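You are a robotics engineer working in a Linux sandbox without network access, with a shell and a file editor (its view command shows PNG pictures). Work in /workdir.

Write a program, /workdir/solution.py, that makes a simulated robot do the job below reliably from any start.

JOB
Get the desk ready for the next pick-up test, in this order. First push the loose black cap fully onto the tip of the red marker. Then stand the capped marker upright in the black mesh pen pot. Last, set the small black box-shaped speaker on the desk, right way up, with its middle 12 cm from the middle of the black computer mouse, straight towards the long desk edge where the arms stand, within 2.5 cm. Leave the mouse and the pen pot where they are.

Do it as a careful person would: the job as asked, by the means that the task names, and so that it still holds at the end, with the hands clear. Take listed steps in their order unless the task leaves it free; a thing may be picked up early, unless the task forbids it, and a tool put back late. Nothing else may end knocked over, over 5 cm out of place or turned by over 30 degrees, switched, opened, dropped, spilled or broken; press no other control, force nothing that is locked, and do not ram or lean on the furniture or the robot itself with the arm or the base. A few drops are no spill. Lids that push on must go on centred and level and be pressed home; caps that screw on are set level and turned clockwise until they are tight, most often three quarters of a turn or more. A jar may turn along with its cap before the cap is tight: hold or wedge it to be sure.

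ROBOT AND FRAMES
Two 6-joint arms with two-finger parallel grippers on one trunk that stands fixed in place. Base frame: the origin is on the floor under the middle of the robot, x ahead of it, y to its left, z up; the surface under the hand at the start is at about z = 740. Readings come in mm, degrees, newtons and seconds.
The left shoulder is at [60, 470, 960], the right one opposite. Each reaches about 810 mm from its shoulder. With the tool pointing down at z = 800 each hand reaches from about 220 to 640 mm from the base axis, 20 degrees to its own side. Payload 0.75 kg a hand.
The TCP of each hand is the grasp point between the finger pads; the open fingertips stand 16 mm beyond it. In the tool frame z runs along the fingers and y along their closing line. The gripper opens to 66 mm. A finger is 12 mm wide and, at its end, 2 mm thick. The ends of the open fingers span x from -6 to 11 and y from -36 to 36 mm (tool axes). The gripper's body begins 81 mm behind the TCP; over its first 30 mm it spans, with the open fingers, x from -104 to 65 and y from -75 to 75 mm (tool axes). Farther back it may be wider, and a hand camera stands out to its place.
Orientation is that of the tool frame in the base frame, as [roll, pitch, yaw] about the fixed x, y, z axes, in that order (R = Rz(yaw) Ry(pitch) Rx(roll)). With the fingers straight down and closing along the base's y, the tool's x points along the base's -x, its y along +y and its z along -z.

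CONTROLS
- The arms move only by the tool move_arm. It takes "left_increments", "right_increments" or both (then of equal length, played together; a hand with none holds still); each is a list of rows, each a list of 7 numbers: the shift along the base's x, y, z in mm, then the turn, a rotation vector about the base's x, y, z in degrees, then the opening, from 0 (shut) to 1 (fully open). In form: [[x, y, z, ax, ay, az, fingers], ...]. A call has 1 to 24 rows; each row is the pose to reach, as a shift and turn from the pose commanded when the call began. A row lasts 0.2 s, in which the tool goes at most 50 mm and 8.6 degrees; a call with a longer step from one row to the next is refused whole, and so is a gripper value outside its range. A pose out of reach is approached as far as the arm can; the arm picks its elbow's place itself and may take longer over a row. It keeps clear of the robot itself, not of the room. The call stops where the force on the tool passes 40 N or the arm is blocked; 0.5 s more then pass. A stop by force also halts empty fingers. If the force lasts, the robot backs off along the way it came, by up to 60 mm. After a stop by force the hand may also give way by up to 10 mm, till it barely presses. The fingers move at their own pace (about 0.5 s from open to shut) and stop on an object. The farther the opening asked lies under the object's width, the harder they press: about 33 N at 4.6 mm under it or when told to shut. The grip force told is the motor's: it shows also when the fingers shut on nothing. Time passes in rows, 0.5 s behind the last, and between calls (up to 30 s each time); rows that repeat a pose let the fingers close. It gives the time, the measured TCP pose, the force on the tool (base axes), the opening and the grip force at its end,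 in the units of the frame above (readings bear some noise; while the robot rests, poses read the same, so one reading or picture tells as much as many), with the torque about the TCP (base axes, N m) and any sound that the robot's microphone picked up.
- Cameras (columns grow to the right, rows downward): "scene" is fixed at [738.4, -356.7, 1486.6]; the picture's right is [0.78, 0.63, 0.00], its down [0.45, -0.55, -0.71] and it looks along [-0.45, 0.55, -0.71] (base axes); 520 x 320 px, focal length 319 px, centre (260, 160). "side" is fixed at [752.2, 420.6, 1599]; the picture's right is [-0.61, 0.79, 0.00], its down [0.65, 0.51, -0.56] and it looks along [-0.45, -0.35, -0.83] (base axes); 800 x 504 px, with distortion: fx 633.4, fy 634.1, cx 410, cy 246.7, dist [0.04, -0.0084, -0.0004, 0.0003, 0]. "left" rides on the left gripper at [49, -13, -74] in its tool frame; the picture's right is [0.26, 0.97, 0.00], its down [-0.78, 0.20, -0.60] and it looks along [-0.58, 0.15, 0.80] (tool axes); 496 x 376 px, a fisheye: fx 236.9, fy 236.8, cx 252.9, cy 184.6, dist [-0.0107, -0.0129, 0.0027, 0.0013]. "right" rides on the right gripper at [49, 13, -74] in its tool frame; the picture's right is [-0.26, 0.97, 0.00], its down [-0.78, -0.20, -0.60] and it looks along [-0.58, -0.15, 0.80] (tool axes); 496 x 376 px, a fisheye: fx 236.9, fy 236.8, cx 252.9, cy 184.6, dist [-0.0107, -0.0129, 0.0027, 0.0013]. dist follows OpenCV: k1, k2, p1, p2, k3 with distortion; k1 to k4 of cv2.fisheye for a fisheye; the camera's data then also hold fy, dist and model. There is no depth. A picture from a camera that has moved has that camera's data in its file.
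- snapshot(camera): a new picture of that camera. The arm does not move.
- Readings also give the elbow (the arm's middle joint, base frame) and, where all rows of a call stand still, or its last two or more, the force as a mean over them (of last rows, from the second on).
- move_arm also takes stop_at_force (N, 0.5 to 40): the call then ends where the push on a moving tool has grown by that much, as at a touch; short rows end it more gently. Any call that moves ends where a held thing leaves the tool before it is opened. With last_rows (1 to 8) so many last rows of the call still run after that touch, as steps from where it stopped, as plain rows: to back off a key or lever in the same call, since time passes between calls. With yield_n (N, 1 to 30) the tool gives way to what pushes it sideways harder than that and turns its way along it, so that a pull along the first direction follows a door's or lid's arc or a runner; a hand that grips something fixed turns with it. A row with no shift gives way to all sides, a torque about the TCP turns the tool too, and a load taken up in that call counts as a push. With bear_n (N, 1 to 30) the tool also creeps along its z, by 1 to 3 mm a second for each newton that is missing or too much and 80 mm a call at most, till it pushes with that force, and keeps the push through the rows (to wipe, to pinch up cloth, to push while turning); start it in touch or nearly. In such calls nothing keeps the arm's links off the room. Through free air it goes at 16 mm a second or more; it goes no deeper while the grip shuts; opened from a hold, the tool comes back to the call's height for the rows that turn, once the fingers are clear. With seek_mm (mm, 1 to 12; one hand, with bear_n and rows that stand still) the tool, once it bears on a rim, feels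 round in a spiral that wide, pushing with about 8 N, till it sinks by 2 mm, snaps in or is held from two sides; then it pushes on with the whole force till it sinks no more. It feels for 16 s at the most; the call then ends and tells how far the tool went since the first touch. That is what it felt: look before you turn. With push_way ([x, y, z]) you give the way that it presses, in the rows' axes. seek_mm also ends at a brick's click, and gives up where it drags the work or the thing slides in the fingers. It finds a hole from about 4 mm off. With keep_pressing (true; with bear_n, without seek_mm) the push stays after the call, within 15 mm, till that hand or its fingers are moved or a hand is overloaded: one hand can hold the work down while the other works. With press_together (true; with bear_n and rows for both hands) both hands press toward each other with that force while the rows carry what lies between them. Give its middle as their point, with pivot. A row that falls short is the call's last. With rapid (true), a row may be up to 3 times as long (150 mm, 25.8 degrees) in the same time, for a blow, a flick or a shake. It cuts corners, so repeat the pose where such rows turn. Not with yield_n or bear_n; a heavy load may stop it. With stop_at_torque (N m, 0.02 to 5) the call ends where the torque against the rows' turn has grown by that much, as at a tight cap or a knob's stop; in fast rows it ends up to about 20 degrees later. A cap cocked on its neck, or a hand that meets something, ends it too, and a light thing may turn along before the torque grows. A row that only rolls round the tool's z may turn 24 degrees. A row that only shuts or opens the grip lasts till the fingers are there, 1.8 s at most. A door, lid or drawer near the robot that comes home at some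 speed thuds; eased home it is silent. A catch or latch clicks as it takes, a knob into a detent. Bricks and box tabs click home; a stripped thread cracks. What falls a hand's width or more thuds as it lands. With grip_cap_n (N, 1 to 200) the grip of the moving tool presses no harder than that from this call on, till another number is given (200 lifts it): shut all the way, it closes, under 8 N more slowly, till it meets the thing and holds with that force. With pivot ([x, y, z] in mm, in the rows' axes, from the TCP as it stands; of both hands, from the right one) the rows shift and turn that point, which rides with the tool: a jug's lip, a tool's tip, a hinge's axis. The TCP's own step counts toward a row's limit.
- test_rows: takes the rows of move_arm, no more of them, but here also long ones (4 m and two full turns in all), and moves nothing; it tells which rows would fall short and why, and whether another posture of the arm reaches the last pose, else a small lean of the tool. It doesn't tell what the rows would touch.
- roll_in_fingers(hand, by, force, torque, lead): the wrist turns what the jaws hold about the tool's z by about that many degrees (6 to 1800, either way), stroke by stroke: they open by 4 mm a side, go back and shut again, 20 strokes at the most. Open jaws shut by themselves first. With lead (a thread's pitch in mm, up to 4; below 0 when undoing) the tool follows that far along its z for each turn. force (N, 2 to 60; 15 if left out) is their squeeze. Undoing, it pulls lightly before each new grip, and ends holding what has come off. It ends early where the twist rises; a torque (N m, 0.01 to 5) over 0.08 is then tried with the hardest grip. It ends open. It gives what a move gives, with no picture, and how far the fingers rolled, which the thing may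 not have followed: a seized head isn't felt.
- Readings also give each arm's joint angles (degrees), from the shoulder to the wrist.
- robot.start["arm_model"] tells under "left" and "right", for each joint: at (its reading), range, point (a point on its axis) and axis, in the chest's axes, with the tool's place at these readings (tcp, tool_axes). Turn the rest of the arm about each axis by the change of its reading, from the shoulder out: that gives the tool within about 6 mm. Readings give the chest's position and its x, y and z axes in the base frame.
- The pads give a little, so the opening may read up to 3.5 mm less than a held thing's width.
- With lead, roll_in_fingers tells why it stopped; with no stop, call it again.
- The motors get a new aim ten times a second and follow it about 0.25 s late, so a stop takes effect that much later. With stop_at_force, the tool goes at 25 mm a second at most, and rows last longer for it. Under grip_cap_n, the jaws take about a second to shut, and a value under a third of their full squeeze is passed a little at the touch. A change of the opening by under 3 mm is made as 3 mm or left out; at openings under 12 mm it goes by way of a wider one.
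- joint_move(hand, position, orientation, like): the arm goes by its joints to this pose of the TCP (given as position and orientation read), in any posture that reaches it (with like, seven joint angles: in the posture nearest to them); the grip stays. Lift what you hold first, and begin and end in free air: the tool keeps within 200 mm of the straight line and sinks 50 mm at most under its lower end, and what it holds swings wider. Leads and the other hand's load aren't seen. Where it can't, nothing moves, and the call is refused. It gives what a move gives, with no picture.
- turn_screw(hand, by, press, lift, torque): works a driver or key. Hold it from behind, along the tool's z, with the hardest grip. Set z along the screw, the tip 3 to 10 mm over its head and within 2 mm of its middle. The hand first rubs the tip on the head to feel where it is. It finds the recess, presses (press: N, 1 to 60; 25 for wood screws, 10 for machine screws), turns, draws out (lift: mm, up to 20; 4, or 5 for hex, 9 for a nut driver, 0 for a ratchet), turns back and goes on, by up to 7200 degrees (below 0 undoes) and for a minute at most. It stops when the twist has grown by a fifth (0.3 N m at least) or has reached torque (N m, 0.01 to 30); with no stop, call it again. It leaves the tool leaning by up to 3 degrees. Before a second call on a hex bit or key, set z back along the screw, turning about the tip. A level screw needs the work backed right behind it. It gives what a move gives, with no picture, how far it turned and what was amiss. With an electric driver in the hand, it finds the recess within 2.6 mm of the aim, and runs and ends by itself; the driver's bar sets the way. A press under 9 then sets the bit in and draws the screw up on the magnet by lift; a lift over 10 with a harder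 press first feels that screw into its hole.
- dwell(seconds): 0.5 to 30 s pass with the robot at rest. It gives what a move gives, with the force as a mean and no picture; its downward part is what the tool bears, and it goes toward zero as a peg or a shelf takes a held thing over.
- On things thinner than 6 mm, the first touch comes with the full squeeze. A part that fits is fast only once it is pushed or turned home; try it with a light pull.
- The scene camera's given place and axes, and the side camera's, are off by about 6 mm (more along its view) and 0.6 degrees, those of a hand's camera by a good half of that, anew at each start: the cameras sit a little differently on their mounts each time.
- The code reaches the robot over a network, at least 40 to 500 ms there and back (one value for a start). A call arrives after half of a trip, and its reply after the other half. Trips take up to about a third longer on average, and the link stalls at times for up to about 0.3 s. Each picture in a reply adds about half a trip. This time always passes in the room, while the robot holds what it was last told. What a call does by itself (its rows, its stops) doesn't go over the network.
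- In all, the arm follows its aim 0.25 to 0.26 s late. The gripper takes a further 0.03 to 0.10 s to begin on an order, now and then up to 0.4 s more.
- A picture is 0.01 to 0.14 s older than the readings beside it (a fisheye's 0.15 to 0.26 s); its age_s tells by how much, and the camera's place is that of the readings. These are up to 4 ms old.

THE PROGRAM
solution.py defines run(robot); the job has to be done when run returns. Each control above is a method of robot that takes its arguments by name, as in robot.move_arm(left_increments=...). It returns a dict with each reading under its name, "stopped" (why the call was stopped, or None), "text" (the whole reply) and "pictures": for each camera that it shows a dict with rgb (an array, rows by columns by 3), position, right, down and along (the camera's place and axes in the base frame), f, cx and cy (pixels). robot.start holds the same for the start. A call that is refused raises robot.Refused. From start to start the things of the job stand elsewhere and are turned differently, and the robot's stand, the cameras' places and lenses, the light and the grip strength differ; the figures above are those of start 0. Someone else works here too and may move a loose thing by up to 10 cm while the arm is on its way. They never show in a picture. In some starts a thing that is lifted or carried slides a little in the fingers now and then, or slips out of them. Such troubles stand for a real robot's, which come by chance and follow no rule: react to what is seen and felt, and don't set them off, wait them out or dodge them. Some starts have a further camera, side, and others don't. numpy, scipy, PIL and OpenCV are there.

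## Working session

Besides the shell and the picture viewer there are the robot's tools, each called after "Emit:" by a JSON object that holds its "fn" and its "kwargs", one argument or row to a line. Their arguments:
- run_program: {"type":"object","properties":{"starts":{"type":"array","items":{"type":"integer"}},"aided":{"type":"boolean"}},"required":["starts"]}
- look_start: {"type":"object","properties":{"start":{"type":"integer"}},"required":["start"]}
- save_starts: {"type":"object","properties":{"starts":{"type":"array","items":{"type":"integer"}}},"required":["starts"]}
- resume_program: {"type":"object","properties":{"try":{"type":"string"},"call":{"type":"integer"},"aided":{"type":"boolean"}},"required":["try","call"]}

Start 0 reads:
t: 0.0
left_position: [321.8, 267.1, 1115.0]
left_orientation: [179.7, -0.5, 179.9]
left_wrist_force: [-0.1, -0.9, 0.8]
left_ft_torque: [0.08, 0.05, 0.02]
left_opening: 66.1
left_grip_force: 0.0
left_joint angles: [37.7, -4.1, 0.0, 84.3, 0.1, 100.5, 37.6]
left_elbow: [90.0, 447.0, 1264.1]
right_position: [288.6, -29.1, 1044.0]
right_orientation: [-179.3, -0.4, -180.0]
right_wrist_force: [-0.3, -0.7, 0.7]
right_ft_torque: [0.0, 0.02, 0.0]
right_opening: 66.1
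right_grip_force: 0.2
right_joint angles: [62.6, 30.8, 0.0, 48.3, 0.0, 101.7, 62.5]
right_elbow: [154.0, -288.1, 1186.9]
chest position: [-0.2, 0.1, 960.0]
chest axes: [[1.0, -0.0002, 0.0], [0.0002, 1.0, 0.0], [0.0, 0.0, 1.0]]
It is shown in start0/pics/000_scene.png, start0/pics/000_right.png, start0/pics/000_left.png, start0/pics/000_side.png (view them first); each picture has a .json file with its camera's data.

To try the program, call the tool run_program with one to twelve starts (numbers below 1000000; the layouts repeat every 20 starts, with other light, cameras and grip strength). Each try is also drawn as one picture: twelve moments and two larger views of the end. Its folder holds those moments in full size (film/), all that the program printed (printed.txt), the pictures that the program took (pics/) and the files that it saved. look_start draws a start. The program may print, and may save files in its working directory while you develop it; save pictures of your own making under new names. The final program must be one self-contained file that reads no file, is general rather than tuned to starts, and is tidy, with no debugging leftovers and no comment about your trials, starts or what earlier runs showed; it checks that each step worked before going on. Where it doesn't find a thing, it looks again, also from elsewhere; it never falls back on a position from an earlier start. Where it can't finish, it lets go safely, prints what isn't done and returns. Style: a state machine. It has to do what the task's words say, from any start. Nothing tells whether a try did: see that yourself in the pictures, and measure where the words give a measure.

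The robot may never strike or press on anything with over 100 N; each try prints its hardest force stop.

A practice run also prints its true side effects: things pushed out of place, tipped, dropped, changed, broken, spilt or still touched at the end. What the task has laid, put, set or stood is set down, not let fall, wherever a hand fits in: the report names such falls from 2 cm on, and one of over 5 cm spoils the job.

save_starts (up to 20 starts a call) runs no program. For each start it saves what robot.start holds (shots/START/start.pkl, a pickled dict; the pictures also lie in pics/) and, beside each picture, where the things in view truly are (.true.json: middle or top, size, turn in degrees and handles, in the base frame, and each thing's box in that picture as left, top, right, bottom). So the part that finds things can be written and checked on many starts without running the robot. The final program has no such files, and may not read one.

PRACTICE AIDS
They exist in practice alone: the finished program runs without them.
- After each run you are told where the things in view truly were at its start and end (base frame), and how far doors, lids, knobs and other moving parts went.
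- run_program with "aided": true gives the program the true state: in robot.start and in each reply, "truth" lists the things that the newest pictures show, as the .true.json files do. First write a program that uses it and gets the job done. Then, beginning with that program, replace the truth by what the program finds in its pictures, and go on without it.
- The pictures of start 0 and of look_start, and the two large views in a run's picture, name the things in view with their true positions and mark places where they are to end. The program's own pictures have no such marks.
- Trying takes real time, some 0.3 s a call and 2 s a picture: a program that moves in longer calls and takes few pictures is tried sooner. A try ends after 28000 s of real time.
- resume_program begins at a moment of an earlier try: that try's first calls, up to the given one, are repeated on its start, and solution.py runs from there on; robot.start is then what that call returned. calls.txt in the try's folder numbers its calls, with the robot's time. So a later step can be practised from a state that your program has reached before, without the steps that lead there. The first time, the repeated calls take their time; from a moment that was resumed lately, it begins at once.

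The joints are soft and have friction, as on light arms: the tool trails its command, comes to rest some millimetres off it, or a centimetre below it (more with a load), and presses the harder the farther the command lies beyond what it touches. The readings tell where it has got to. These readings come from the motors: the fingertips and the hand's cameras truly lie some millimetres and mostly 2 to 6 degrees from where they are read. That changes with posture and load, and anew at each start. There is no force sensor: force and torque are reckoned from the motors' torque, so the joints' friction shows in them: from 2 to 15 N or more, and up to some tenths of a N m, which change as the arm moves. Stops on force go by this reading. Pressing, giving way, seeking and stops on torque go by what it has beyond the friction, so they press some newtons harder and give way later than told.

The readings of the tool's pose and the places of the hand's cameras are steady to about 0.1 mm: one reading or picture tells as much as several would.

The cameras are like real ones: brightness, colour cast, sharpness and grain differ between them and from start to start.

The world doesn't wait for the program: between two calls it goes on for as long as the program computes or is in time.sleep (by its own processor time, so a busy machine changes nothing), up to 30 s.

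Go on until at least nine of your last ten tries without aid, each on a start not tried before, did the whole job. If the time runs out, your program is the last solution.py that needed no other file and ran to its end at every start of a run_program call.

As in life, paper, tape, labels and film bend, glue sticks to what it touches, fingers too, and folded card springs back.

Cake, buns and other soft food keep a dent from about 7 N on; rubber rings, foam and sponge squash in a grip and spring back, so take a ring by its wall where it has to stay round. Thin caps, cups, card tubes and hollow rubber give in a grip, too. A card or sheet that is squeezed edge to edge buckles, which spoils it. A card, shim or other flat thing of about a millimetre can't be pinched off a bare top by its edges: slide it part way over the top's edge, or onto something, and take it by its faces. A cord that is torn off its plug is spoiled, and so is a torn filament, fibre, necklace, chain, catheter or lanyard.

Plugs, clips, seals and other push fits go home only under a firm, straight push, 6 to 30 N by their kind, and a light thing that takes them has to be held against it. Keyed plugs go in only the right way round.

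```bash
cd /workdir; ls -laR . | head -50; cat start0/pics/*.json; nproc; free -g; python3 -c "import sys, cv2, scipy, numpy; print(sys.version, cv2.__version__, scipy.__version__, numpy.__version__)"
```

```text
.:
total 16
drwxr-xr-x  4 agent agent 4096 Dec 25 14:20 .
drwxr-xr-x 22 root  root  4096 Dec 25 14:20 ..
drwxr-xr-x  2 agent agent 4096 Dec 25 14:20 pics
drwxr-xr-x  3 agent agent 4096 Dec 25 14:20 start0

./pics:
total 8
drwxr-xr-x 2 agent agent 4096 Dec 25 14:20 .
drwxr-xr-x 4 agent agent 4096 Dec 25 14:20 ..

./start0:
total 12
drwxr-xr-x 3 agent agent 4096 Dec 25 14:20 .
drwxr-xr-x 4 agent agent 4096 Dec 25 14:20 ..
drwxr-xr-x 2 agent agent 4096 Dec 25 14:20 pics

./start0/pics:
total 1164
drwxr-xr-x 2 agent agent   4096 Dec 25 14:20 .
drwxr-xr-x 3 agent agent   4096 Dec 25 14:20 ..
-rw-r--r-- 1 agent agent    271 Jan  1  1970 000_left.json
-rw-r--r-- 1 agent agent 247001 Jan  1  1970 000_left.png
-rw-r--r-- 1 agent agent    274 Jan  1  1970 000_right.json
-rw-r--r-- 1 agent agent 225595 Jan  1  1970 000_right.png
-rw-r--r-- 1 agent agent    195 Jan  1  1970 000_scene.json
-rw-r--r-- 1 agent agent 216049 Jan  1  1970 000_scene.png
-rw-r--r-- 1 agent agent    271 Jan  1  1970 000_side.json
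-rw-r--r-- 1 agent agent 469692 Jan  1  1970 000_side.png
{"position": [273.9, 254.2, 1189.0], "right": [-0.2531, 0.9674, 0.0096], "down": [0.7824, 0.1988, 0.5901], "along": [0.569, 0.1568, -0.8072], "f": 236.9, "cx": 252.9, "cy": 184.6, "fy": 236.8, "dist": [-0.0107, -0.0129, 0.0027, 0.0013], "model": "fisheye", "age_s": 0.18}{"position": [239.8, -16.0, 1116.5], "right": [0.2565, 0.9664, -0.0127], "down": [0.7798, -0.1991, 0.5934], "along": [0.571, -0.1622, -0.8048], "f": 236.9, "cx": 252.9, "cy": 184.6, "fy": 236.8, "dist": [-0.0107, -0.0129, 0.0027, 0.0013], "model": "fisheye", "age_s": 0.177}{"position": [738.4, -356.7, 1486.6], "right": [0.7756, 0.6313, 0.0], "down": [0.4468, -0.549, -0.7064], "along": [-0.4459, 0.5478, -0.7078], "f": 318.7, "cx": 260.0, "cy": 160.0, "age_s": 0.115}{"position": [752.2, 420.6, 1599.0], "right": [-0.6149, 0.7886, 0.0], "down": [0.6511, 0.5076, -0.5643], "along": [-0.445, -0.347, -0.8256], "f": 633.4, "cx": 410.0, "cy": 246.7, "fy": 634.1, "dist": [0.04, -0.0084, -0.0004, 0.0003, 0], "model": "radial", "age_s": 0.086}2
               total        used        free      shared  buff/cache   available
Mem:               3           0           3           0           0           3
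Swap:              0           0           0
3.13.15 (main, Aug  5 2026, 12:25:43) [GCC 15.3.0] 4.12.0 1.16.1 2.3.5
```

View /workdir/start0/pics/000_scene.png

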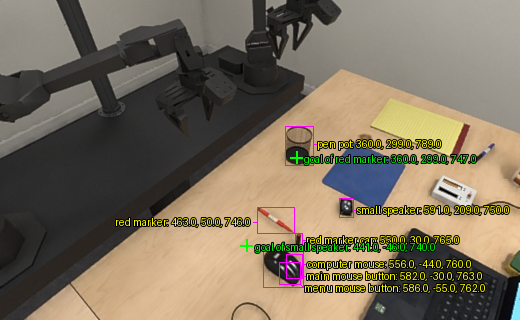

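View /workdir/start0/pics/000_side.png

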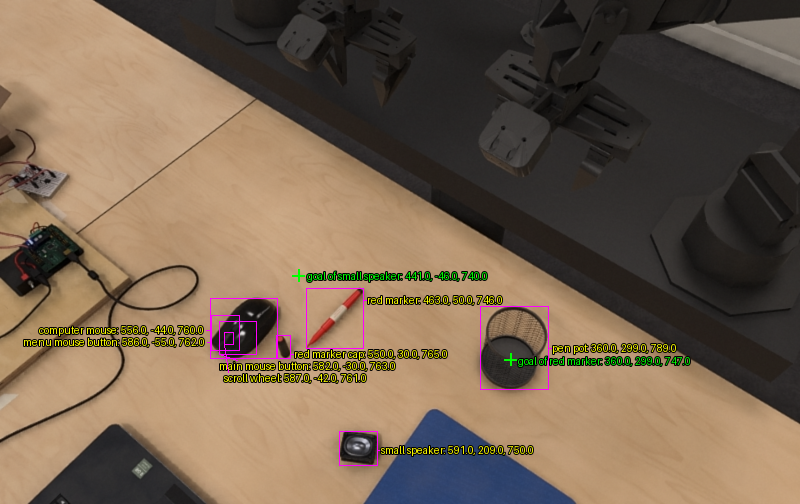

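View /workdir/start0/pics/000_left.png

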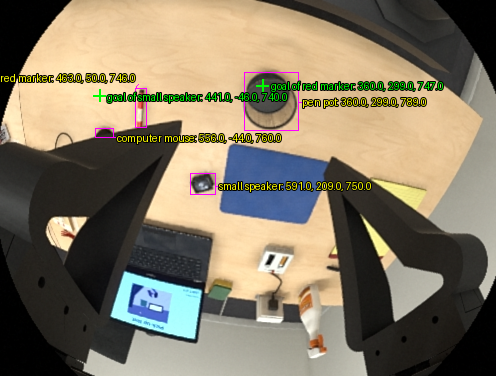

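View /workdir/start0/pics/000_right.png

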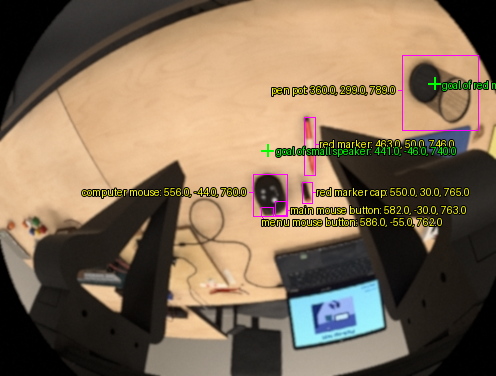

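Emit:
{"fn": "save_starts", "kwargs": {
  "starts": [0,1,2,3,4,5,6,7,8,9,10,11,12,13,14,15,16,17,18,19]
}}

```text
shots/0: start.pkl, pics/000_scene.true.json, pics/000_right.true.json, pics/000_left.true.json, pics/000_side.true.json
shots/1: start.pkl, pics/000_scene.true.json, pics/000_right.true.json, pics/000_left.true.json, pics/000_side.true.json
shots/2: start.pkl, pics/000_scene.true.json, pics/000_right.true.json, pics/000_left.true.json, pics/000_side.true.json
shots/3: start.pkl, pics/000_scene.true.json, pics/000_right.true.json, pics/000_left.true.json, pics/000_side.true.json
shots/4: start.pkl, pics/000_scene.true.json, pics/000_right.true.json, pics/000_left.true.json, pics/000_side.true.json
shots/5: start.pkl, pics/000_scene.true.json, pics/000_right.true.json, pics/000_left.true.json, pics/000_side.true.json
shots/6: start.pkl, pics/000_scene.true.json, pics/000_right.true.json, pics/000_left.true.json, pics/000_side.true.json
shots/7: start.pkl, pics/000_scene.true.json, pics/000_right.true.json, pics/000_left.true.json, pics/000_side.true.json
shots/8: start.pkl, pics/000_scene.true.json, pics/000_right.true.json, pics/000_left.true.json, pics/000_side.true.json
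shots/9: start.pkl, pics/000_scene.true.json, pics/000_right.true.json, pics/000_left.true.json, pics/000_side.true.json
shots/10: start.pkl, pics/000_scene.true.json, pics/000_right.true.json, pics/000_left.true.json, pics/000_side.true.json
shots/11: start.pkl, pics/000_scene.true.json, pics/000_right.true.json, pics/000_left.true.json, pics/000_side.true.json
shots/12: start.pkl, pics/000_scene.true.json, pics/000_right.true.json, pics/000_left.true.json, pics/000_side.true.json
shots/13: start.pkl, pics/000_scene.true.json, pics/000_right.true.json, pics/000_left.true.json, pics/000_side.true.json
shots/14: start.pkl, pics/000_scene.true.json, pics/000_right.true.json, pics/000_left.true.json, pics/000_side.true.json
shots/15: start.pkl, pics/000_scene.true.json, pics/000_right.true.json, pics/000_left.true.json, pics/000_side.true.json
shots/16: start.pkl, pics/000_scene.true.json, pics/000_right.true.json, pics/000_left.true.json, pics/000_side.true.json
shots/17: start.pkl, pics/000_scene.true.json, pics/000_right.true.json, pics/000_left.true.json, pics/000_side.true.json
shots/18: start.pkl, pics/000_scene.true.json, pics/000_right.true.json, pics/000_left.true.json, pics/000_side.true.json
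shots/19: start.pkl, pics/000_scene.true.json, pics/000_right.true.json, pics/000_left.true.json, pics/000_side.true.json
```

```bash
cd /workdir; ls shots/0 shots/0/pics; cat shots/0/pics/000_scene.true.json; echo; python3 -c "
import pickle, numpy as np
s=pickle.load(open('shots/0/start.pkl','rb'))
for k,v in s.items():
    if k=='pictures':
        for c,p in v.items():
            print(c,{a:(b.shape if hasattr(b,'shape') else b) for a,b in p.items()})
    else: print(k,':',v)
"
```

```text
shots/0:
pics
start.pkl

shots/0/pics:
000_left.json
000_left.png
000_left.true.json
000_right.json
000_right.png
000_right.true.json
000_scene.json
000_scene.png
000_scene.true.json
000_side.json
000_side.png
000_side.true.json
{"time_s": 0.0, "things": [{"name": "red marker", "centre": [463.0, 50.0, 746.0], "size": [12.0, 12.0, 126.0], "yaw": -90.0, "tilt": 90, "foot_top_z": [740.0, 752.0], "box": [257, 207, 294, 233]}, {"name": "pen pot", "centre": [360.0, 299.0, 789.0], "size": [80.0, 80.0, 98.0], "yaw": -23.0, "tilt": 0, "foot_top_z": [740.0, 838.0], "box": [285, 126, 313, 165]}, {"name": "small speaker", "centre": [591.0, 209.0, 750.0], "size": [46.0, 35.0, 20.0], "yaw": 121.0, "tilt": 0, "foot_top_z": [740.0, 759.0], "box": [339, 198, 353, 217]}, {"name": "desk", "top": [645.0, -300.0, 740.0], "size": [2360.0, 890.0], "yaw": -90.0}, {"name": "computer mouse", "centre": [556.0, -44.0, 760.0], "size": [62.0, 106.0, 39.0], "yaw": -89.0, "tilt": 0, "foot_top_z": [740.0, 779.0], "box": [263, 247, 303, 287]}, {"name": "red marker cap", "centre": [550.0, 30.0, 765.0], "size": [13.0, 13.0, 50.0], "yaw": -90.0, "tilt": 0, "foot_top_z": [740.0, 789.0], "box": [295, 233, 302, 247]}, {"name": "main mouse button", "centre": [582.0, -30.0, 763.0], "handles": [[585.0, -24.0, 767.0]], "moves":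 "turns", "axis": [-0.03, 1.0, 0.0], "pivot": [544.0, -44.0, 776.0], "now": -0.0, "shut_open": [0.0, 2.0], "box": [286, 254, 302, 278]}, {"name": "scroll wheel", "centre": [587.0, -42.0, 761.0], "handles": [[587.0, -42.0, 772.0]], "moves": "turns", "axis": [-0.03, 1.0, 0.0], "pivot": [587.0, -42.0, 761.0], "now": -0.0, "shut_open": [0.0, 360.0]}, {"name": "menu mouse button", "centre": [586.0, -55.0, 762.0], "handles": [[586.0, -58.0, 765.0]], "moves": "turns", "axis": [-0.03, 1.0, 0.0], "pivot": [544.0, -44.0, 776.0], "now": -0.0, "shut_open": [0.0, 2.0], "box": [279, 262, 300, 284]}]}
stopped : None
text : t: 0.0
left_position: [321.8, 267.1, 1115.0]
left_orientation: [179.7, -0.5, 179.9]
left_wrist_force: [-0.1, -0.9, 0.8]
left_ft_torque: [0.08, 0.05, 0.02]
left_opening: 66.1
left_grip_force: 0.0
left_joint angles: [37.7, -4.1, 0.0, 84.3, 0.1, 100.5, 37.6]
left_elbow: [90.0, 447.0, 1264.1]
right_position: [288.6, -29.1, 1044.0]
right_orientation: [-179.3, -0.4, -180.0]
right_wrist_force: [-0.3, -0.7, 0.7]
right_ft_torque: [0.0, 0.02, 0.0]
right_opening: 66.1
right_grip_force: 0.2
right_joint angles: [62.6, 30.8, 0.0, 48.3, 0.0, 101.7, 62.5]
right_elbow: [154.0, -288.1, 1186.9]
chest position: [-0.2, 0.1, 960.0]
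chest axes: [[1.0, -0.0002, 0.0], [0.0002, 1.0, 0.0], [0.0, 0.0, 1.0]]
t : 0.0
left_position : [321.8, 267.1, 1115.0]
left_orientation : [179.7, -0.5, 179.9]
left_wrist_force : [-0.1, -0.9, 0.8]
left_ft_torque : [0.08, 0.05, 0.02]
left_opening : 66.1
left_grip_force : 0.0
left_joint angles : [37.7, -4.1, 0.0, 84.3, 0.1, 100.5, 37.6]
left_elbow : [90.0, 447.0, 1264.1]
right_position : [288.6, -29.1, 1044.0]
right_orientation : [-179.3, -0.4, -180.0]
right_wrist_force : [-0.3, -0.7, 0.7]
right_ft_torque : [0.0, 0.02, 0.0]
right_opening : 66.1
right_grip_force : 0.2
right_joint angles : [62.6, 30.8, 0.0, 48.3, 0.0, 101.7, 62.5]
right_elbow : [154.0, -288.1, 1186.9]
chest position : [-0.2, 0.1, 960.0]
chest axes : [[1.0, -0.0002, 0.0], [0.0002, 1.0, 0.0], [0.0, 0.0, 1.0]]
scene {'position': (3,), 'right': (3,), 'down': (3,), 'along': (3,), 'f': 318.7, 'cx': 260.0, 'cy': 160.0, 'age_s': 0.115, 'rgb': (320, 520, 3)}
right {'position': (3,), 'right': (3,), 'down': (3,), 'along': (3,), 'f': 236.9, 'cx': 252.9, 'cy': 184.6, 'fy': 236.8, 'dist': (4,), 'model': 'fisheye', 'age_s': 0.177, 'rgb': (376, 496, 3)}
left {'position': (3,), 'right': (3,), 'down': (3,), 'along': (3,), 'f': 236.9, 'cx': 252.9, 'cy': 184.6, 'fy': 236.8, 'dist': (4,), 'model': 'fisheye', 'age_s': 0.18, 'rgb': (376, 496, 3)}
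side {'position': (3,), 'right': (3,), 'down': (3,), 'along': (3,), 'f': 633.4, 'cx': 410.0, 'cy': 246.7, 'fy': 634.1, 'dist': (5,), 'model': 'radial', 'age_s': 0.086, 'rgb': (504, 800, 3)}
arm_model : {'left': {'at': [37.74, -4.13, 0.0, 84.29, 0.09, 100.51, 37.61], 'range': [[-175.0, 175.0], [-104.0, 70.0], [0.0, 0.0], [2.0, 178.0], [-175.0, 175.0], [-105.0, 126.0], [-175.0, 175.0]], 'point': [[60.0, 470.0, -48.0], [60.0, 470.0, 0.0], [60.0, 470.0, 0.0], [89.9, 446.9, 303.5], [245.7, 326.3, 337.7], [323.6, 266.0, 354.8], [322.6, 266.6, 250.1]], 'axis': [[0.0, 0.0, -1.0], [0.6121, 0.7908, 0.0], [0.0, 0.0, 0.0], [0.6121, 0.7908, 0.0], [-0.7792, 0.603, -0.1709], [0.6123, 0.7906, -0.0016], [0.0101, -0.0058, 0.9999]], 'slides': [False, False, False, False, False, False, False], 'tcp': [321.7, 267.1, 155.1], 'tool_axes': [[-1.0, 0.0016, 0.0094], [0.0017, 1.0, 0.0058], [-0.0093, 0.0058, -0.9999]]}, 'right': {'at': [62.58, 30.84, 0.0, 48.32, 0.03, 101.68, 62.5], 'range': [[-175.0, 175.0], [-104.0, 70.0], [0.0, 0.0], [2.0, 178.0], [-175.0, 175.0], [-105.0, 126.0], [-175.0, 175.0]], 'point': [[60.0, -470.0, -48.1], [60.0, -470.0, 0.0], [60.0, -470.0, 0.0], [154.4, -288.1, 227.1], [244.8, -113.7, 264.7], [290.0, -26.6, 283.5], [289.3, -27.9, 178.8]], 'axis': [[0.0, 0.0, 1.0], [-0.8877, 0.4605, 0.0], [0.0, 0.0, 0.0], [-0.8877, 0.4605, 0.0], [0.4522, 0.8718, 0.1881], [-0.8877, 0.4604, 0.0005], [-0.0072, -0.0127, -0.9999]], 'slides': [False, False, False, False, False, False, False], 'tcp': [288.7, -29.1, 83.8], 'tool_axes': [[-1.0, -0.0007, 0.0064], [-0.0008, 0.9999, -0.0127], [-0.0064, -0.0127, -0.9999]]}}
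```

```bash
cd /workdir; cat > tabul.py <<'E'
import json,glob,pickle,os,numpy as np
for s in range(20):
    th={}
    seen={}
    for c in ['scene','side','left','right']:
        f=f'shots/{s}/pics/000_{c}.true.json'
        if not os.path.exists(f): continue
        for t in json.load(open(f))['things']:
            th[t['name']]=t; seen.setdefault(t['name'],[]).append(c[:2])
    st=pickle.load(open(f'shots/{s}/start.pkl','rb'))
    print('---',s, list(st['pictures']), st['left_position'], st['right_position'], st['chest position'], st['chest axes'][0], st['pictures']['scene']['position'], st['pictures']['scene']['f'])
    for n,t in th.items():
        if 'button' in n or 'wheel' in n: continue
        print('   ',n,t.get('centre',t.get('top')),t['size'],t['yaw'],t.get('tilt'),seen[n])
E
python3 tabul.py
```

```text
--- 0 ['scene', 'right', 'left', 'side'] [321.8, 267.1, 1115.0] [288.6, -29.1, 1044.0] [-0.2, 0.1, 960.0] [1.0, -0.0002, 0.0] [ 738.4 -356.7 1486.6] 318.7
    red marker [463.0, 50.0, 746.0] [12.0, 12.0, 126.0] -90.0 90 ['sc', 'si', 'le', 'ri']
    pen pot [360.0, 299.0, 789.0] [80.0, 80.0, 98.0] -23.0 0 ['sc', 'si', 'le', 'ri']
    small speaker [591.0, 209.0, 750.0] [46.0, 35.0, 20.0] 121.0 0 ['sc', 'si', 'le', 'ri']
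    desk [645.0, -300.0, 740.0] [2360.0, 890.0] -90.0 None ['sc', 'si', 'le', 'ri']
    computer mouse [556.0, -44.0, 760.0] [62.0, 106.0, 39.0] -89.0 0 ['sc', 'si', 'le', 'ri']
    red marker cap [550.0, 30.0, 765.0] [13.0, 13.0, 50.0] -90.0 0 ['sc', 'si', 'le', 'ri']
--- 1 ['scene', 'right', 'left', 'side'] [373.9, 188.1, 1024.0] [268.8, -109.1, 1075.3] [0.0, 0.1, 960.0] [1.0, 0.0, 0.0] [ 833.1 -417.1 1426. ] 388.5
    red marker [413.0, 0.0, 746.0] [12.0, 12.0, 126.0] -90.0 90 ['sc', 'si', 'le', 'ri']
    pen pot [437.0, 79.0, 789.0] [80.0, 80.0, 98.0] 167.0 0 ['sc', 'si', 'le', 'ri']
    small speaker [646.0, 113.0, 750.0] [46.0, 35.0, 20.0] 170.0 0 ['sc', 'si', 'le', 'ri']
    desk [595.0, -350.0, 740.0] [2360.0, 890.0] -90.0 None ['sc', 'si', 'le', 'ri']
    computer mouse [505.0, -84.0, 760.0] [62.0, 106.0, 39.0] -89.0 0 ['sc', 'si', 'le', 'ri']
    mouse mat [520.0, 320.0, 742.0] [230.0, 190.0, 3.0] -87.0 0 ['sc', 'si', 'le', 'ri']
    red marker cap [500.0, -20.0, 765.0] [13.0, 13.0, 50.0] -90.0 0 ['sc', 'si', 'le', 'ri']
--- 2 ['scene', 'right', 'left', 'side'] [305.3, 180.0, 1068.2] [343.3, -85.3, 1023.4] [-0.0, -0.1, 960.1] [1.0, 0.0, 0.0] [ 986.5 -542.9 1729.3] 439.6
    red marker [413.0, 50.0, 746.0] [12.0, 12.0, 126.0] -90.0 90 ['sc', 'si', 'le', 'ri']
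    pen pot [408.0, 158.0, 789.0] [80.0, 80.0, 98.0] -68.0 0 ['sc', 'si', 'le', 'ri']
    small speaker [608.0, 171.0, 750.0] [46.0, 35.0, 20.0] 144.0 0 ['sc', 'si', 'le', 'ri']
    desk [595.0, -300.0, 740.0] [2360.0, 890.0] -90.0 None ['sc', 'si', 'le', 'ri']
    computer mouse [468.0, -105.0, 760.0] [62.0, 106.0, 39.0] -89.0 0 ['sc', 'si', 'le', 'ri']
    red marker cap [500.0, 30.0, 765.0] [13.0, 13.0, 50.0] -90.0 0 ['sc', 'si', 'le', 'ri']
    small usb plug [592.0, -312.0, 772.0] [11.0, 11.0, 77.0] -2.0 90 ['sc', 'si', 'le', 'ri']Traceback (most recent call last):
  File "/workdir/tabul.py", line 14, in <module>
    print('   ',n,t.get('centre',t.get('top')),t['size'],t['yaw'],t.get('tilt'),seen[n])
                                               ~^^^^^^^^
KeyError: 'size'
```

```bash
cd /workdir; cat > mont.py <<'E'
import cv2,numpy as np,sys
def mont(files,out,cols,scale=1):
    ims=[cv2.imread(f) for f in files]
    h=max(i.shape[0] for i in ims); w=max(i.shape[1] for i in ims)
    rows=(len(ims)+cols-1)//cols
    M=np.zeros((rows*h,cols*w,3),np.uint8)
    for k,i in enumerate(ims):
        i=i.copy(); cv2.putText(i,files[k].replace('/pics','')[-24:],(3,12),0,0.4,(0,255,0),1)
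        M[k//cols*h:k//cols*h+i.shape[0],k%cols*w:k%cols*w+i.shape[1]]=i
    if scale!=1: M=cv2.resize(M,None,fx=scale,fy=scale,interpolation=cv2.INTER_CUBIC if scale>1 else cv2.INTER_AREA)
    cv2.imwrite(out,M)
if __name__=='__main__':
    mont(sys.argv[4:],sys.argv[1],int(sys.argv[2]),float(sys.argv[3]))
E
mkdir -p v; python3 mont.py v/a.png 3 1 shots/{0,1,2,3,4,5,6,7,8,9,10,11}/pics/000_scene.png;  python3 mont.py v/b.png 1 1.8 shots/0/pics/000_side.png
```

```text
(no output)
```

```bash
cd /workdir; sed -i "s/t\['size'\],t\['yaw'\]/t.get('size'),t.get('yaw')/" tabul.py; python3 tabul.py | cut -c1-200
```

```text
--- 0 ['scene', 'right', 'left', 'side'] [321.8, 267.1, 1115.0] [288.6, -29.1, 1044.0] [-0.2, 0.1, 960.0] [1.0, -0.0002, 0.0] [ 738.4 -356.7 1486.6] 318.7
    red marker [463.0, 50.0, 746.0] [12.0, 12.0, 126.0] -90.0 90 ['sc', 'si', 'le', 'ri']
    pen pot [360.0, 299.0, 789.0] [80.0, 80.0, 98.0] -23.0 0 ['sc', 'si', 'le', 'ri']
    small speaker [591.0, 209.0, 750.0] [46.0, 35.0, 20.0] 121.0 0 ['sc', 'si', 'le', 'ri']
    desk [645.0, -300.0, 740.0] [2360.0, 890.0] -90.0 None ['sc', 'si', 'le', 'ri']
    computer mouse [556.0, -44.0, 760.0] [62.0, 106.0, 39.0] -89.0 0 ['sc', 'si', 'le', 'ri']
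    red marker cap [550.0, 30.0, 765.0] [13.0, 13.0, 50.0] -90.0 0 ['sc', 'si', 'le', 'ri']
--- 1 ['scene', 'right', 'left', 'side'] [373.9, 188.1, 1024.0] [268.8, -109.1, 1075.3] [0.0, 0.1, 960.0] [1.0, 0.0, 0.0] [ 833.1 -417.1 1426. ] 388.5
    red marker [413.0, 0.0, 746.0] [12.0, 12.0, 126.0] -90.0 90 ['sc', 'si', 'le', 'ri']
    pen pot [437.0, 79.0, 789.0] [80.0, 80.0, 98.0] 167.0 0 ['sc', 'si', 'le', 'ri']
    small speaker [646.0, 113.0, 750.0] [46.0, 35.0, 20.0] 170.0 0 ['sc', 'si', 'le', 'ri']
    desk [595.0, -350.0, 740.0] [2360.0, 890.0] -90.0 None ['sc', 'si', 'le', 'ri']
    computer mouse [505.0, -84.0, 760.0] [62.0, 106.0, 39.0] -89.0 0 ['sc', 'si', 'le', 'ri']
    mouse mat [520.0, 320.0, 742.0] [230.0, 190.0, 3.0] -87.0 0 ['sc', 'si', 'le', 'ri']
    red marker cap [500.0, -20.0, 765.0] [13.0, 13.0, 50.0] -90.0 0 ['sc', 'si', 'le', 'ri']
--- 2 ['scene', 'right', 'left', 'side'] [305.3, 180.0, 1068.2] [343.3, -85.3, 1023.4] [-0.0, -0.1, 960.1] [1.0, 0.0, 0.0] [ 986.5 -542.9 1729.3] 439.6
    red marker [413.0, 50.0, 746.0] [12.0, 12.0, 126.0] -90.0 90 ['sc', 'si', 'le', 'ri']
    pen pot [408.0, 158.0, 789.0] [80.0, 80.0, 98.0] -68.0 0 ['sc', 'si', 'le', 'ri']
    small speaker [608.0, 171.0, 750.0] [46.0, 35.0, 20.0] 144.0 0 ['sc', 'si', 'le', 'ri']
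    desk [595.0, -300.0, 740.0] [2360.0, 890.0] -90.0 None ['sc', 'si', 'le', 'ri']
    computer mouse [468.0, -105.0, 760.0] [62.0, 106.0, 39.0] -89.0 0 ['sc', 'si', 'le', 'ri']
    red marker cap [500.0, 30.0, 765.0] [13.0, 13.0, 50.0] -90.0 0 ['sc', 'si', 'le', 'ri']
    small usb plug [592.0, -312.0, 772.0] [11.0, 11.0, 77.0] -2.0 90 ['sc', 'si', 'le', 'ri']
    usb cable [665.0, -185.0, 747.0] None None None ['sc', 'si', 'le', 'ri']
    mouse mat [520.0, 370.0, 742.0] [230.0, 190.0, 3.0] -87.0 0 ['sc', 'si', 'le', 'ri']
    board usb socket [591.0, -349.0, 772.0] None None None ['sc', 'si', 'le', 'ri']
--- 3 ['scene', 'right', 'left', 'side'] [265.0, 119.2, 1098.1] [264.9, -118.9, 1096.9] [0.1, -0.1, 959.9] [1.0, 0.0, 0.0] [ 373.4  801.6 1376.7] 439.6
    red marker [413.0, 0.0, 746.0] [12.0, 12.0, 126.0] -90.0 90 ['sc', 'si', 'le', 'ri']
    pen pot [324.0, 212.0, 789.0] [80.0, 80.0, 98.0] 33.0 0 ['sc', 'si', 'le', 'ri']
    small speaker [645.0, 99.0, 750.0] [46.0, 35.0, 20.0] -97.0 0 ['sc', 'si', 'le', 'ri']
    desk [595.0, -350.0, 740.0] [2360.0, 890.0] -90.0 None ['sc', 'si', 'le', 'ri']
    computer mouse [637.0, -137.0, 760.0] [62.0, 106.0, 39.0] -89.0 0 ['sc', 'si', 'le', 'ri']
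    red marker cap [500.0, -20.0, 765.0] [13.0, 13.0, 50.0] -90.0 0 ['sc', 'si', 'le', 'ri']
--- 4 ['scene', 'right', 'left', 'side'] [365.5, 203.9, 1049.1] [345.4, -78.3, 1023.3] [0.1, -0.0, 960.0] [1.0, 0.0, 0.0] [1065.7  -92.  1416.8] 313.8
    red marker [463.0, 50.0, 746.0] [12.0, 12.0, 126.0] -90.0 90 ['sc', 'si', 'le', 'ri']
    pen pot [325.0, 84.0, 789.0] [80.0, 80.0, 98.0] 171.0 0 ['sc', 'si', 'le', 'ri']
    small speaker [510.0, 162.0, 750.0] [46.0, 35.0, 20.0] 103.0 0 ['sc', 'si', 'le', 'ri']
    desk [645.0, -300.0, 740.0] [2360.0, 890.0] -90.0 None ['sc', 'si', 'le', 'ri']
    computer mouse [677.0, 41.0, 760.0] [62.0, 106.0, 39.0] -89.0 0 ['sc', 'si', 'le', 'ri']
    red marker cap [550.0, 30.0, 765.0] [13.0, 13.0, 50.0] -90.0 0 ['sc', 'si', 'le', 'ri']
    mouse mat [570.0, 370.0, 742.0] [230.0, 190.0, 3.0] -87.0 0 ['sc', 'si', 'le', 'ri']
--- 5 ['scene', 'right', 'left', 'side'] [277.9, 83.0, 1051.8] [301.0, -186.6, 1130.3] [0.2, 0.1, 959.9] [1.0, -0.0002, 0.0] [ 675.   626.9 1342.2] 439.6
    red marker [413.0, -50.0, 746.0] [12.0, 12.0, 126.0] -90.0 90 ['sc', 'si', 'le', 'ri']
    pen pot [375.0, 90.0, 789.0] [80.0, 80.0, 98.0] -26.0 0 ['sc', 'si', 'le', 'ri']
    small speaker [578.0, 1.0, 750.0] [46.0, 35.0, 20.0] -27.0 0 ['sc', 'si', 'le', 'ri']
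    desk [595.0, -400.0, 740.0] [2360.0, 890.0] -90.0 None ['sc', 'si', 'le', 'ri']
    computer mouse [640.0, -104.0, 760.0] [62.0, 106.0, 39.0] -89.0 0 ['sc', 'si', 'le', 'ri']
    red marker cap [500.0, -70.0, 765.0] [13.0, 13.0, 50.0] -90.0 0 ['sc', 'si', 'le', 'ri']
    mouse mat [520.0, 270.0, 742.0] [230.0, 190.0, 3.0] -87.0 0 ['sc', 'si', 'le', 'ri']
--- 6 ['scene', 'right', 'left', 'side'] [341.6, 242.0, 1089.4] [349.2, -57.4, 1022.3] [0.1, 0.0, 959.9] [1.0, -0.0002, 0.0] [ 850.5  525.4 1541.8] 439.6
    red marker [413.0, 50.0, 746.0] [12.0, 12.0, 126.0] -90.0 90 ['sc', 'si', 'le', 'ri']
    pen pot [291.0, 280.0, 789.0] [80.0, 80.0, 98.0] -48.0 0 ['sc', 'si', 'le', 'ri']
    small speaker [495.0, 214.0, 750.0] [46.0, 35.0, 20.0] 103.0 0 ['sc', 'si', 'le', 'ri']
    desk [595.0, -300.0, 740.0] [2360.0, 890.0] -90.0 None ['sc', 'si', 'le', 'ri']
    computer mouse [641.0, -59.0, 760.0] [62.0, 106.0, 39.0] -89.0 0 ['sc', 'si', 'le', 'ri']
    red marker cap [500.0, 30.0, 765.0] [13.0, 13.0, 50.0] -90.0 0 ['sc', 'si', 'le', 'ri']
    mouse mat [520.0, 370.0, 742.0] [230.0, 190.0, 3.0] -87.0 0 ['sc', 'si', 'le', 'ri']
    small usb plug [592.0, -312.0, 772.0] [11.0, 11.0, 77.0] -2.0 90 ['sc', 'si', 'le', 'ri']
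    usb cable [665.0, -185.0, 747.0] None None None ['sc', 'si', 'le', 'ri']
--- 7 ['scene', 'right', 'left', 'side'] [295.3, 196.3, 1105.4] [338.6, -101.2, 1023.3] [-0.0, -0.2, 960.0] [1.0, 0.0, 0.0] [ 832.9  472.2 1443.6] 437.8
    red marker [413.0, 0.0, 746.0] [12.0, 12.0, 126.0] -90.0 90 ['sc', 'si', 'le', 'ri']
    pen pot [355.0, 294.0, 789.0] [80.0, 80.0, 98.0] 42.0 0 ['sc', 'si', 'le', 'ri']
    small speaker [521.0, 143.0, 750.0] [46.0, 35.0, 20.0] 22.0 0 ['sc', 'si', 'le', 'ri']
    desk [595.0, -350.0, 740.0] [2360.0, 890.0] -90.0 None ['sc', 'si', 'le', 'ri']
    computer mouse [452.0, -123.0, 760.0] [62.0, 106.0, 39.0] -89.0 0 ['sc', 'si', 'le', 'ri']
    red marker cap [500.0, -20.0, 765.0] [13.0, 13.0, 50.0] -90.0 0 ['sc', 'si', 'le', 'ri']
    small usb plug [592.0, -362.0, 772.0] [11.0, 11.0, 77.0] -2.0 90 ['sc', 'si', 'le', 'ri']
    mouse mat [520.0, 320.0, 742.0] [230.0, 190.0, 3.0] -87.0 0 ['sc', 'si', 'le', 'ri']
    usb cable [665.0, -235.0, 747.0] None None None ['sc', 'si', 'le', 'ri']
--- 8 ['scene', 'right', 'left', 'side'] [316.6, 160.0, 1081.5] [327.6, -135.2, 1049.2] [-0.0, 0.1, 960.0] [1.0, -0.0002, 0.0] [1099.2  593.5 1661.3] 439.6
    red marker [463.0, 0.0, 746.0] [12.0, 12.0, 126.0] -90.0 90 ['sc', 'si', 'le', 'ri']
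    pen pot [333.0, 244.0, 789.0] [80.0, 80.0, 98.0] 53.0 0 ['sc', 'si', 'le', 'ri']
    small speaker [600.0, 151.0, 750.0] [46.0, 35.0, 20.0] 114.0 0 ['sc', 'si', 'le', 'ri']
    desk [645.0, -350.0, 740.0] [2360.0, 890.0] -90.0 None ['sc', 'si', 'le', 'ri']
    computer mouse [503.0, -149.0, 760.0] [62.0, 106.0, 39.0] -89.0 0 ['sc', 'si', 'le', 'ri']
    red marker cap [550.0, -20.0, 765.0] [13.0, 13.0, 50.0] -90.0 0 ['sc', 'si', 'le', 'ri']
--- 9 ['scene', 'right', 'left', 'side'] [281.8, 69.8, 1084.5] [368.9, -248.9, 1066.9] [0.0, 0.1, 960.0] [1.0, 0.0, 0.0] [ 796.7 -326.9 1620.7] 292.8
    red marker [413.0, -50.0, 746.0] [12.0, 12.0, 126.0] -90.0 90 ['sc', 'si', 'le', 'ri']
    pen pot [267.0, 40.0, 789.0] [80.0, 80.0, 98.0] 10.0 0 ['sc', 'si', 'le', 'ri']
    small speaker [570.0, -69.0, 750.0] [46.0, 35.0, 20.0] -155.0 0 ['sc', 'si', 'le', 'ri']
    desk [595.0, -400.0, 740.0] [2360.0, 890.0] -90.0 None ['sc', 'si', 'le', 'ri']
    computer mouse [617.0, -145.0, 760.0] [62.0, 106.0, 39.0] -89.0 0 ['sc', 'si', 'le', 'ri']
    red marker cap [500.0, -70.0, 765.0] [13.0, 13.0, 50.0] -90.0 0 ['sc', 'si', 'le', 'ri']
    small usb plug [592.0, -412.0, 772.0] [11.0, 11.0, 77.0] -2.0 90 ['sc', 'si', 'le', 'ri']
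    usb cable [665.0, -285.0, 747.0] None None None ['sc', 'si', 'le', 'ri']
--- 10 ['scene', 'right', 'left', 'side'] [348.0, 67.6, 1022.4] [404.0, -287.0, 1058.3] [0.0, -0.0, 960.2] [1.0, 0.0, 0.0] [ 895.6  -52.8 1502.8] 327.7
    red marker [413.0, -50.0, 746.0] [12.0, 12.0, 126.0] -90.0 90 ['sc', 'si', 'le', 'ri']
    pen pot [330.0, 43.0, 789.0] [80.0, 80.0, 98.0] -43.0 0 ['sc', 'si', 'le', 'ri']
    small speaker [571.0, 5.0, 750.0] [46.0, 35.0, 20.0] -35.0 0 ['sc', 'si', 'le', 'ri']
    desk [595.0, -400.0, 740.0] [2360.0, 890.0] -90.0 None ['sc', 'si', 'le', 'ri']
    computer mouse [429.0, -190.0, 760.0] [62.0, 106.0, 39.0] -89.0 0 ['sc', 'si', 'le', 'ri']
    red marker cap [500.0, -70.0, 765.0] [13.0, 13.0, 50.0] -90.0 0 ['sc', 'si', 'le', 'ri']
    small usb plug [592.0, -412.0, 772.0] [11.0, 11.0, 77.0] -2.0 90 ['sc', 'si', 'le', 'ri']
    mouse mat [520.0, 270.0, 742.0] [230.0, 190.0, 3.0] -87.0 0 ['sc', 'si', 'le', 'ri']
    round power plug [645.0, -434.0, 774.0] [9.0, 9.0, 36.0] -2.0 90 ['sc', 'si', 'le', 'ri']
    usb cable [665.0, -285.0, 747.0] None None None ['sc', 'si', 'le', 'ri']
    board power socket [645.0, -450.0, 774.0] None None None ['sc', 'si', 'le', 'ri']
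    green circuit board [626.0, -493.0, 769.0] [99.0, 112.0, 27.0] -92.0 0 ['sc', 'si', 'le', 'ri']
    second board lead [629.0, -574.0, 812.0] None None None ['sc', 'si', 'le', 'ri']
--- 11 ['scene', 'right', 'left', 'side'] [374.7, 186.7, 1023.8] [333.3, -119.2, 1024.0] [0.0, -0.0, 960.0] [1.0, -0.0002, 0.0] [ 676.  -436.7 1484.8] 311.5
    red marker [413.0, 0.0, 746.0] [12.0, 12.0, 126.0] -90.0 90 ['sc', 'si', 'le', 'ri']
    pen pot [310.0, 211.0, 789.0] [80.0, 80.0, 98.0] -20.0 0 ['sc', 'si', 'le', 'ri']
    small speaker [463.0, 53.0, 750.0] [46.0, 35.0, 20.0] -14.0 0 ['sc', 'si', 'le', 'ri']
    desk [595.0, -350.0, 740.0] [2360.0, 890.0] -90.0 None ['sc', 'si', 'le', 'ri']
    computer mouse [423.0, -187.0, 760.0] [62.0, 106.0, 39.0] -89.0 0 ['sc', 'si', 'le', 'ri']
    red marker cap [500.0, -20.0, 765.0] [13.0, 13.0, 50.0] -90.0 0 ['sc', 'si', 'le', 'ri']
    mouse mat [520.0, 320.0, 742.0] [230.0, 190.0, 3.0] -87.0 0 ['sc', 'si', 'le', 'ri']
    small usb plug [592.0, -362.0, 772.0] [11.0, 11.0, 77.0] -2.0 90 ['sc', 'si', 'le', 'ri']
    usb cable [665.0, -235.0, 747.0] None None None ['sc', 'si', 'le', 'ri']
--- 12 ['scene', 'right', 'left', 'side'] [360.4, 212.6, 1045.2] [323.1, -145.5, 1057.9] [0.1, -0.1, 960.0] [1.0, -0.0002, 0.0] [1044.1   12.1 1440.6] 333.9
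    red marker [413.0, -50.0, 746.0] [12.0, 12.0, 126.0] -90.0 90 ['sc', 'si', 'le', 'ri']
    pen pot [320.0, 239.0, 789.0] [80.0, 80.0, 98.0] 173.0 0 ['sc', 'si', 'le', 'ri']
    small speaker [554.0, 105.0, 750.0] [46.0, 35.0, 20.0] -147.0 0 ['sc', 'si', 'le', 'ri']
    desk [595.0, -400.0, 740.0] [2360.0, 890.0] -90.0 None ['sc', 'si', 'le', 'ri']
    computer mouse [604.0, -85.0, 760.0] [62.0, 106.0, 39.0] -89.0 0 ['sc', 'si', 'le', 'ri']
    mouse mat [520.0, 270.0, 742.0] [230.0, 190.0, 3.0] -87.0 0 ['sc', 'si', 'le', 'ri']
    red marker cap [500.0, -70.0, 765.0] [13.0, 13.0, 50.0] -90.0 0 ['sc', 'si', 'le', 'ri']
--- 13 ['scene', 'right', 'left', 'side'] [320.3, 151.9, 1067.0] [282.9, -63.6, 1052.1] [0.0, 0.0, 959.8] [1.0, 0.0, 0.0] [1086.6  331.2 1375.7] 395.9
    red marker [463.0, 50.0, 746.0] [12.0, 12.0, 126.0] -90.0 90 ['sc', 'si', 'le', 'ri']
    pen pot [452.0, 180.0, 789.0] [80.0, 80.0, 98.0] -35.0 0 ['sc', 'si', 'le', 'ri']
    small speaker [674.0, 130.0, 750.0] [46.0, 35.0, 20.0] -29.0 0 ['sc', 'si', 'le', 'ri']
    desk [645.0, -300.0, 740.0] [2360.0, 890.0] -90.0 None ['sc', 'si', 'le', 'ri']
    computer mouse [665.0, -48.0, 760.0] [62.0, 106.0, 39.0] -89.0 0 ['sc', 'si', 'le', 'ri']
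    red marker cap [550.0, 30.0, 765.0] [13.0, 13.0, 50.0] -90.0 0 ['sc', 'si', 'le', 'ri']
--- 14 ['scene', 'right', 'left', 'side'] [329.5, 130.4, 1047.0] [310.5, -169.3, 1067.8] [-0.1, -0.0, 959.8] [1.0, 0.0, 0.0] [ 818.6   35.4 1549.7] 356.4
    red marker [413.0, -50.0, 746.0] [12.0, 12.0, 126.0] -90.0 90 ['sc', 'si', 'le', 'ri']
    pen pot [297.0, 88.0, 789.0] [80.0, 80.0, 98.0] -51.0 0 ['sc', 'si', 'le', 'ri']
    small speaker [490.0, 101.0, 750.0] [46.0, 35.0, 20.0] -113.0 0 ['sc', 'si', 'le', 'ri']
    desk [595.0, -400.0, 740.0] [2360.0, 890.0] -90.0 None ['sc', 'si', 'le', 'ri']
    computer mouse [476.0, -202.0, 760.0] [62.0, 106.0, 39.0] -89.0 0 ['sc', 'si', 'le', 'ri']
    red marker cap [500.0, -70.0, 765.0] [13.0, 13.0, 50.0] -90.0 0 ['sc', 'si', 'le', 'ri']
    mouse mat [520.0, 270.0, 742.0] [230.0, 190.0, 3.0] -87.0 0 ['sc', 'si', 'le', 'ri']
--- 15 ['scene', 'right', 'left', 'side'] [312.6, 167.6, 1111.3] [269.8, -105.2, 1078.3] [-0.1, 0.1, 960.0] [1.0, 0.0, 0.0] [ 878.5  238.6 1509.9] 439.6
    red marker [413.0, 0.0, 746.0] [12.0, 12.0, 126.0] -90.0 90 ['sc', 'si', 'le', 'ri']
    pen pot [328.0, 128.0, 789.0] [80.0, 80.0, 98.0] 178.0 0 ['sc', 'si', 'le', 'ri']
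    small speaker [452.0, 123.0, 750.0] [46.0, 35.0, 20.0] 170.0 0 ['sc', 'si', 'le', 'ri']
    desk [595.0, -350.0, 740.0] [2360.0, 890.0] -90.0 None ['sc', 'si', 'le', 'ri']
    computer mouse [553.0, -145.0, 760.0] [62.0, 106.0, 39.0] -89.0 0 ['sc', 'si', 'le', 'ri']
    red marker cap [500.0, -20.0, 765.0] [13.0, 13.0, 50.0] -90.0 0 ['sc', 'si', 'le', 'ri']
    mouse mat [520.0, 320.0, 742.0] [230.0, 190.0, 3.0] -87.0 0 ['sc', 'si', 'le', 'ri']
--- 16 ['scene', 'right', 'left', 'side'] [318.6, 155.5, 1067.6] [332.4, -121.8, 1024.1] [0.2, 0.1, 959.9] [1.0, 0.0, 0.0] [ 743.2  628.9 1505.1] 439.6
    red marker [463.0, 0.0, 746.0] [12.0, 12.0, 126.0] -90.0 90 ['sc', 'si', 'le', 'ri']
    pen pot [398.0, 265.0, 789.0] [80.0, 80.0, 98.0] 84.0 0 ['sc', 'si', 'le', 'ri']
    small speaker [451.0, 61.0, 750.0] [46.0, 35.0, 20.0] 46.0 0 ['sc', 'si', 'le', 'ri']
    desk [645.0, -350.0, 740.0] [2360.0, 890.0] -90.0 None ['sc', 'si', 'le', 'ri']
    computer mouse [679.0, -36.0, 760.0] [62.0, 106.0, 39.0] -89.0 0 ['sc', 'si', 'le', 'ri']
    red marker cap [550.0, -20.0, 765.0] [13.0, 13.0, 50.0] -90.0 0 ['sc', 'si', 'le', 'ri']
    mouse mat [570.0, 320.0, 742.0] [230.0, 190.0, 3.0] -87.0 0 ['sc', 'si', 'le', 'ri']
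--- 17 ['scene', 'right', 'left', 'side'] [265.4, 118.0, 1078.8] [310.6, -170.9, 1100.8] [-0.1, 0.1, 959.9] [1.0, 0.0, 0.0] [1036.9  -98.4 1481.6] 321.7
    red marker [413.0, -50.0, 746.0] [12.0, 12.0, 126.0] -90.0 90 ['sc', 'si', 'le', 'ri']
    pen pot [284.0, 133.0, 789.0] [80.0, 80.0, 98.0] -39.0 0 ['sc', 'si', 'le', 'ri']
    small speaker [640.0, 74.0, 750.0] [46.0, 35.0, 20.0] -74.0 0 ['sc', 'si', 'le', 'ri']
    desk [595.0, -400.0, 740.0] [2360.0, 890.0] -90.0 None ['sc', 'si', 'le', 'ri']
    computer mouse [615.0, -205.0, 760.0] [62.0, 106.0, 39.0] -89.0 0 ['sc', 'si', 'le', 'ri']
    red marker cap [500.0, -70.0, 765.0] [13.0, 13.0, 50.0] -90.0 0 ['sc', 'si', 'le', 'ri']
    mouse mat [520.0, 270.0, 742.0] [230.0, 190.0, 3.0] -87.0 0 ['sc', 'si', 'le', 'ri']
--- 18 ['scene', 'right', 'left', 'side'] [339.2, 102.9, 1023.2] [315.7, -160.9, 1071.7] [-0.0, 0.1, 959.9] [1.0, 0.0, 0.0] [ 582.4 -486.5 1570.7] 439.6
    red marker [413.0, -50.0, 746.0] [12.0, 12.0, 126.0] -90.0 90 ['sc', 'si', 'le', 'ri']
    pen pot [405.0, 29.0, 789.0] [80.0, 80.0, 98.0] -83.0 0 ['sc', 'si', 'le', 'ri']
    small speaker [632.0, 80.0, 750.0] [46.0, 35.0, 20.0] 54.0 0 ['sc', 'si', 'le', 'ri']
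    desk [595.0, -400.0, 740.0] [2360.0, 890.0] -90.0 None ['sc', 'si', 'le', 'ri']
    computer mouse [467.0, -124.0, 760.0] [62.0, 106.0, 39.0] -89.0 0 ['sc', 'si', 'le', 'ri']
    red marker cap [500.0, -70.0, 765.0] [13.0, 13.0, 50.0] -90.0 0 ['sc', 'si', 'le', 'ri']
    mouse mat [520.0, 270.0, 742.0] [230.0, 190.0, 3.0] -87.0 0 ['sc', 'si', 'le', 'ri']
--- 19 ['scene', 'right', 'left', 'side'] [264.1, 120.5, 1096.3] [282.3, -66.1, 1086.5] [-0.0, 0.1, 960.0] [1.0, -0.0002, 0.0] [ 623.  -534.  1437.9] 339.4
    red marker [463.0, 0.0, 746.0] [12.0, 12.0, 126.0] -90.0 90 ['sc', 'si', 'le', 'ri']
    pen pot [392.0, 183.0, 789.0] [80.0, 80.0, 98.0] -180.0 0 ['sc', 'si', 'le', 'ri']
    small speaker [483.0, 158.0, 750.0] [46.0, 35.0, 20.0] -125.0 0 ['sc', 'si', 'le', 'ri']
    desk [645.0, -350.0, 740.0] [2360.0, 890.0] -90.0 None ['sc', 'si', 'le', 'ri']
    computer mouse [561.0, -104.0, 760.0] [62.0, 106.0, 39.0] -89.0 0 ['sc', 'si', 'le', 'ri']
    red marker cap [550.0, -20.0, 765.0] [13.0, 13.0, 50.0] -90.0 0 ['sc', 'si', 'le', 'ri']
```

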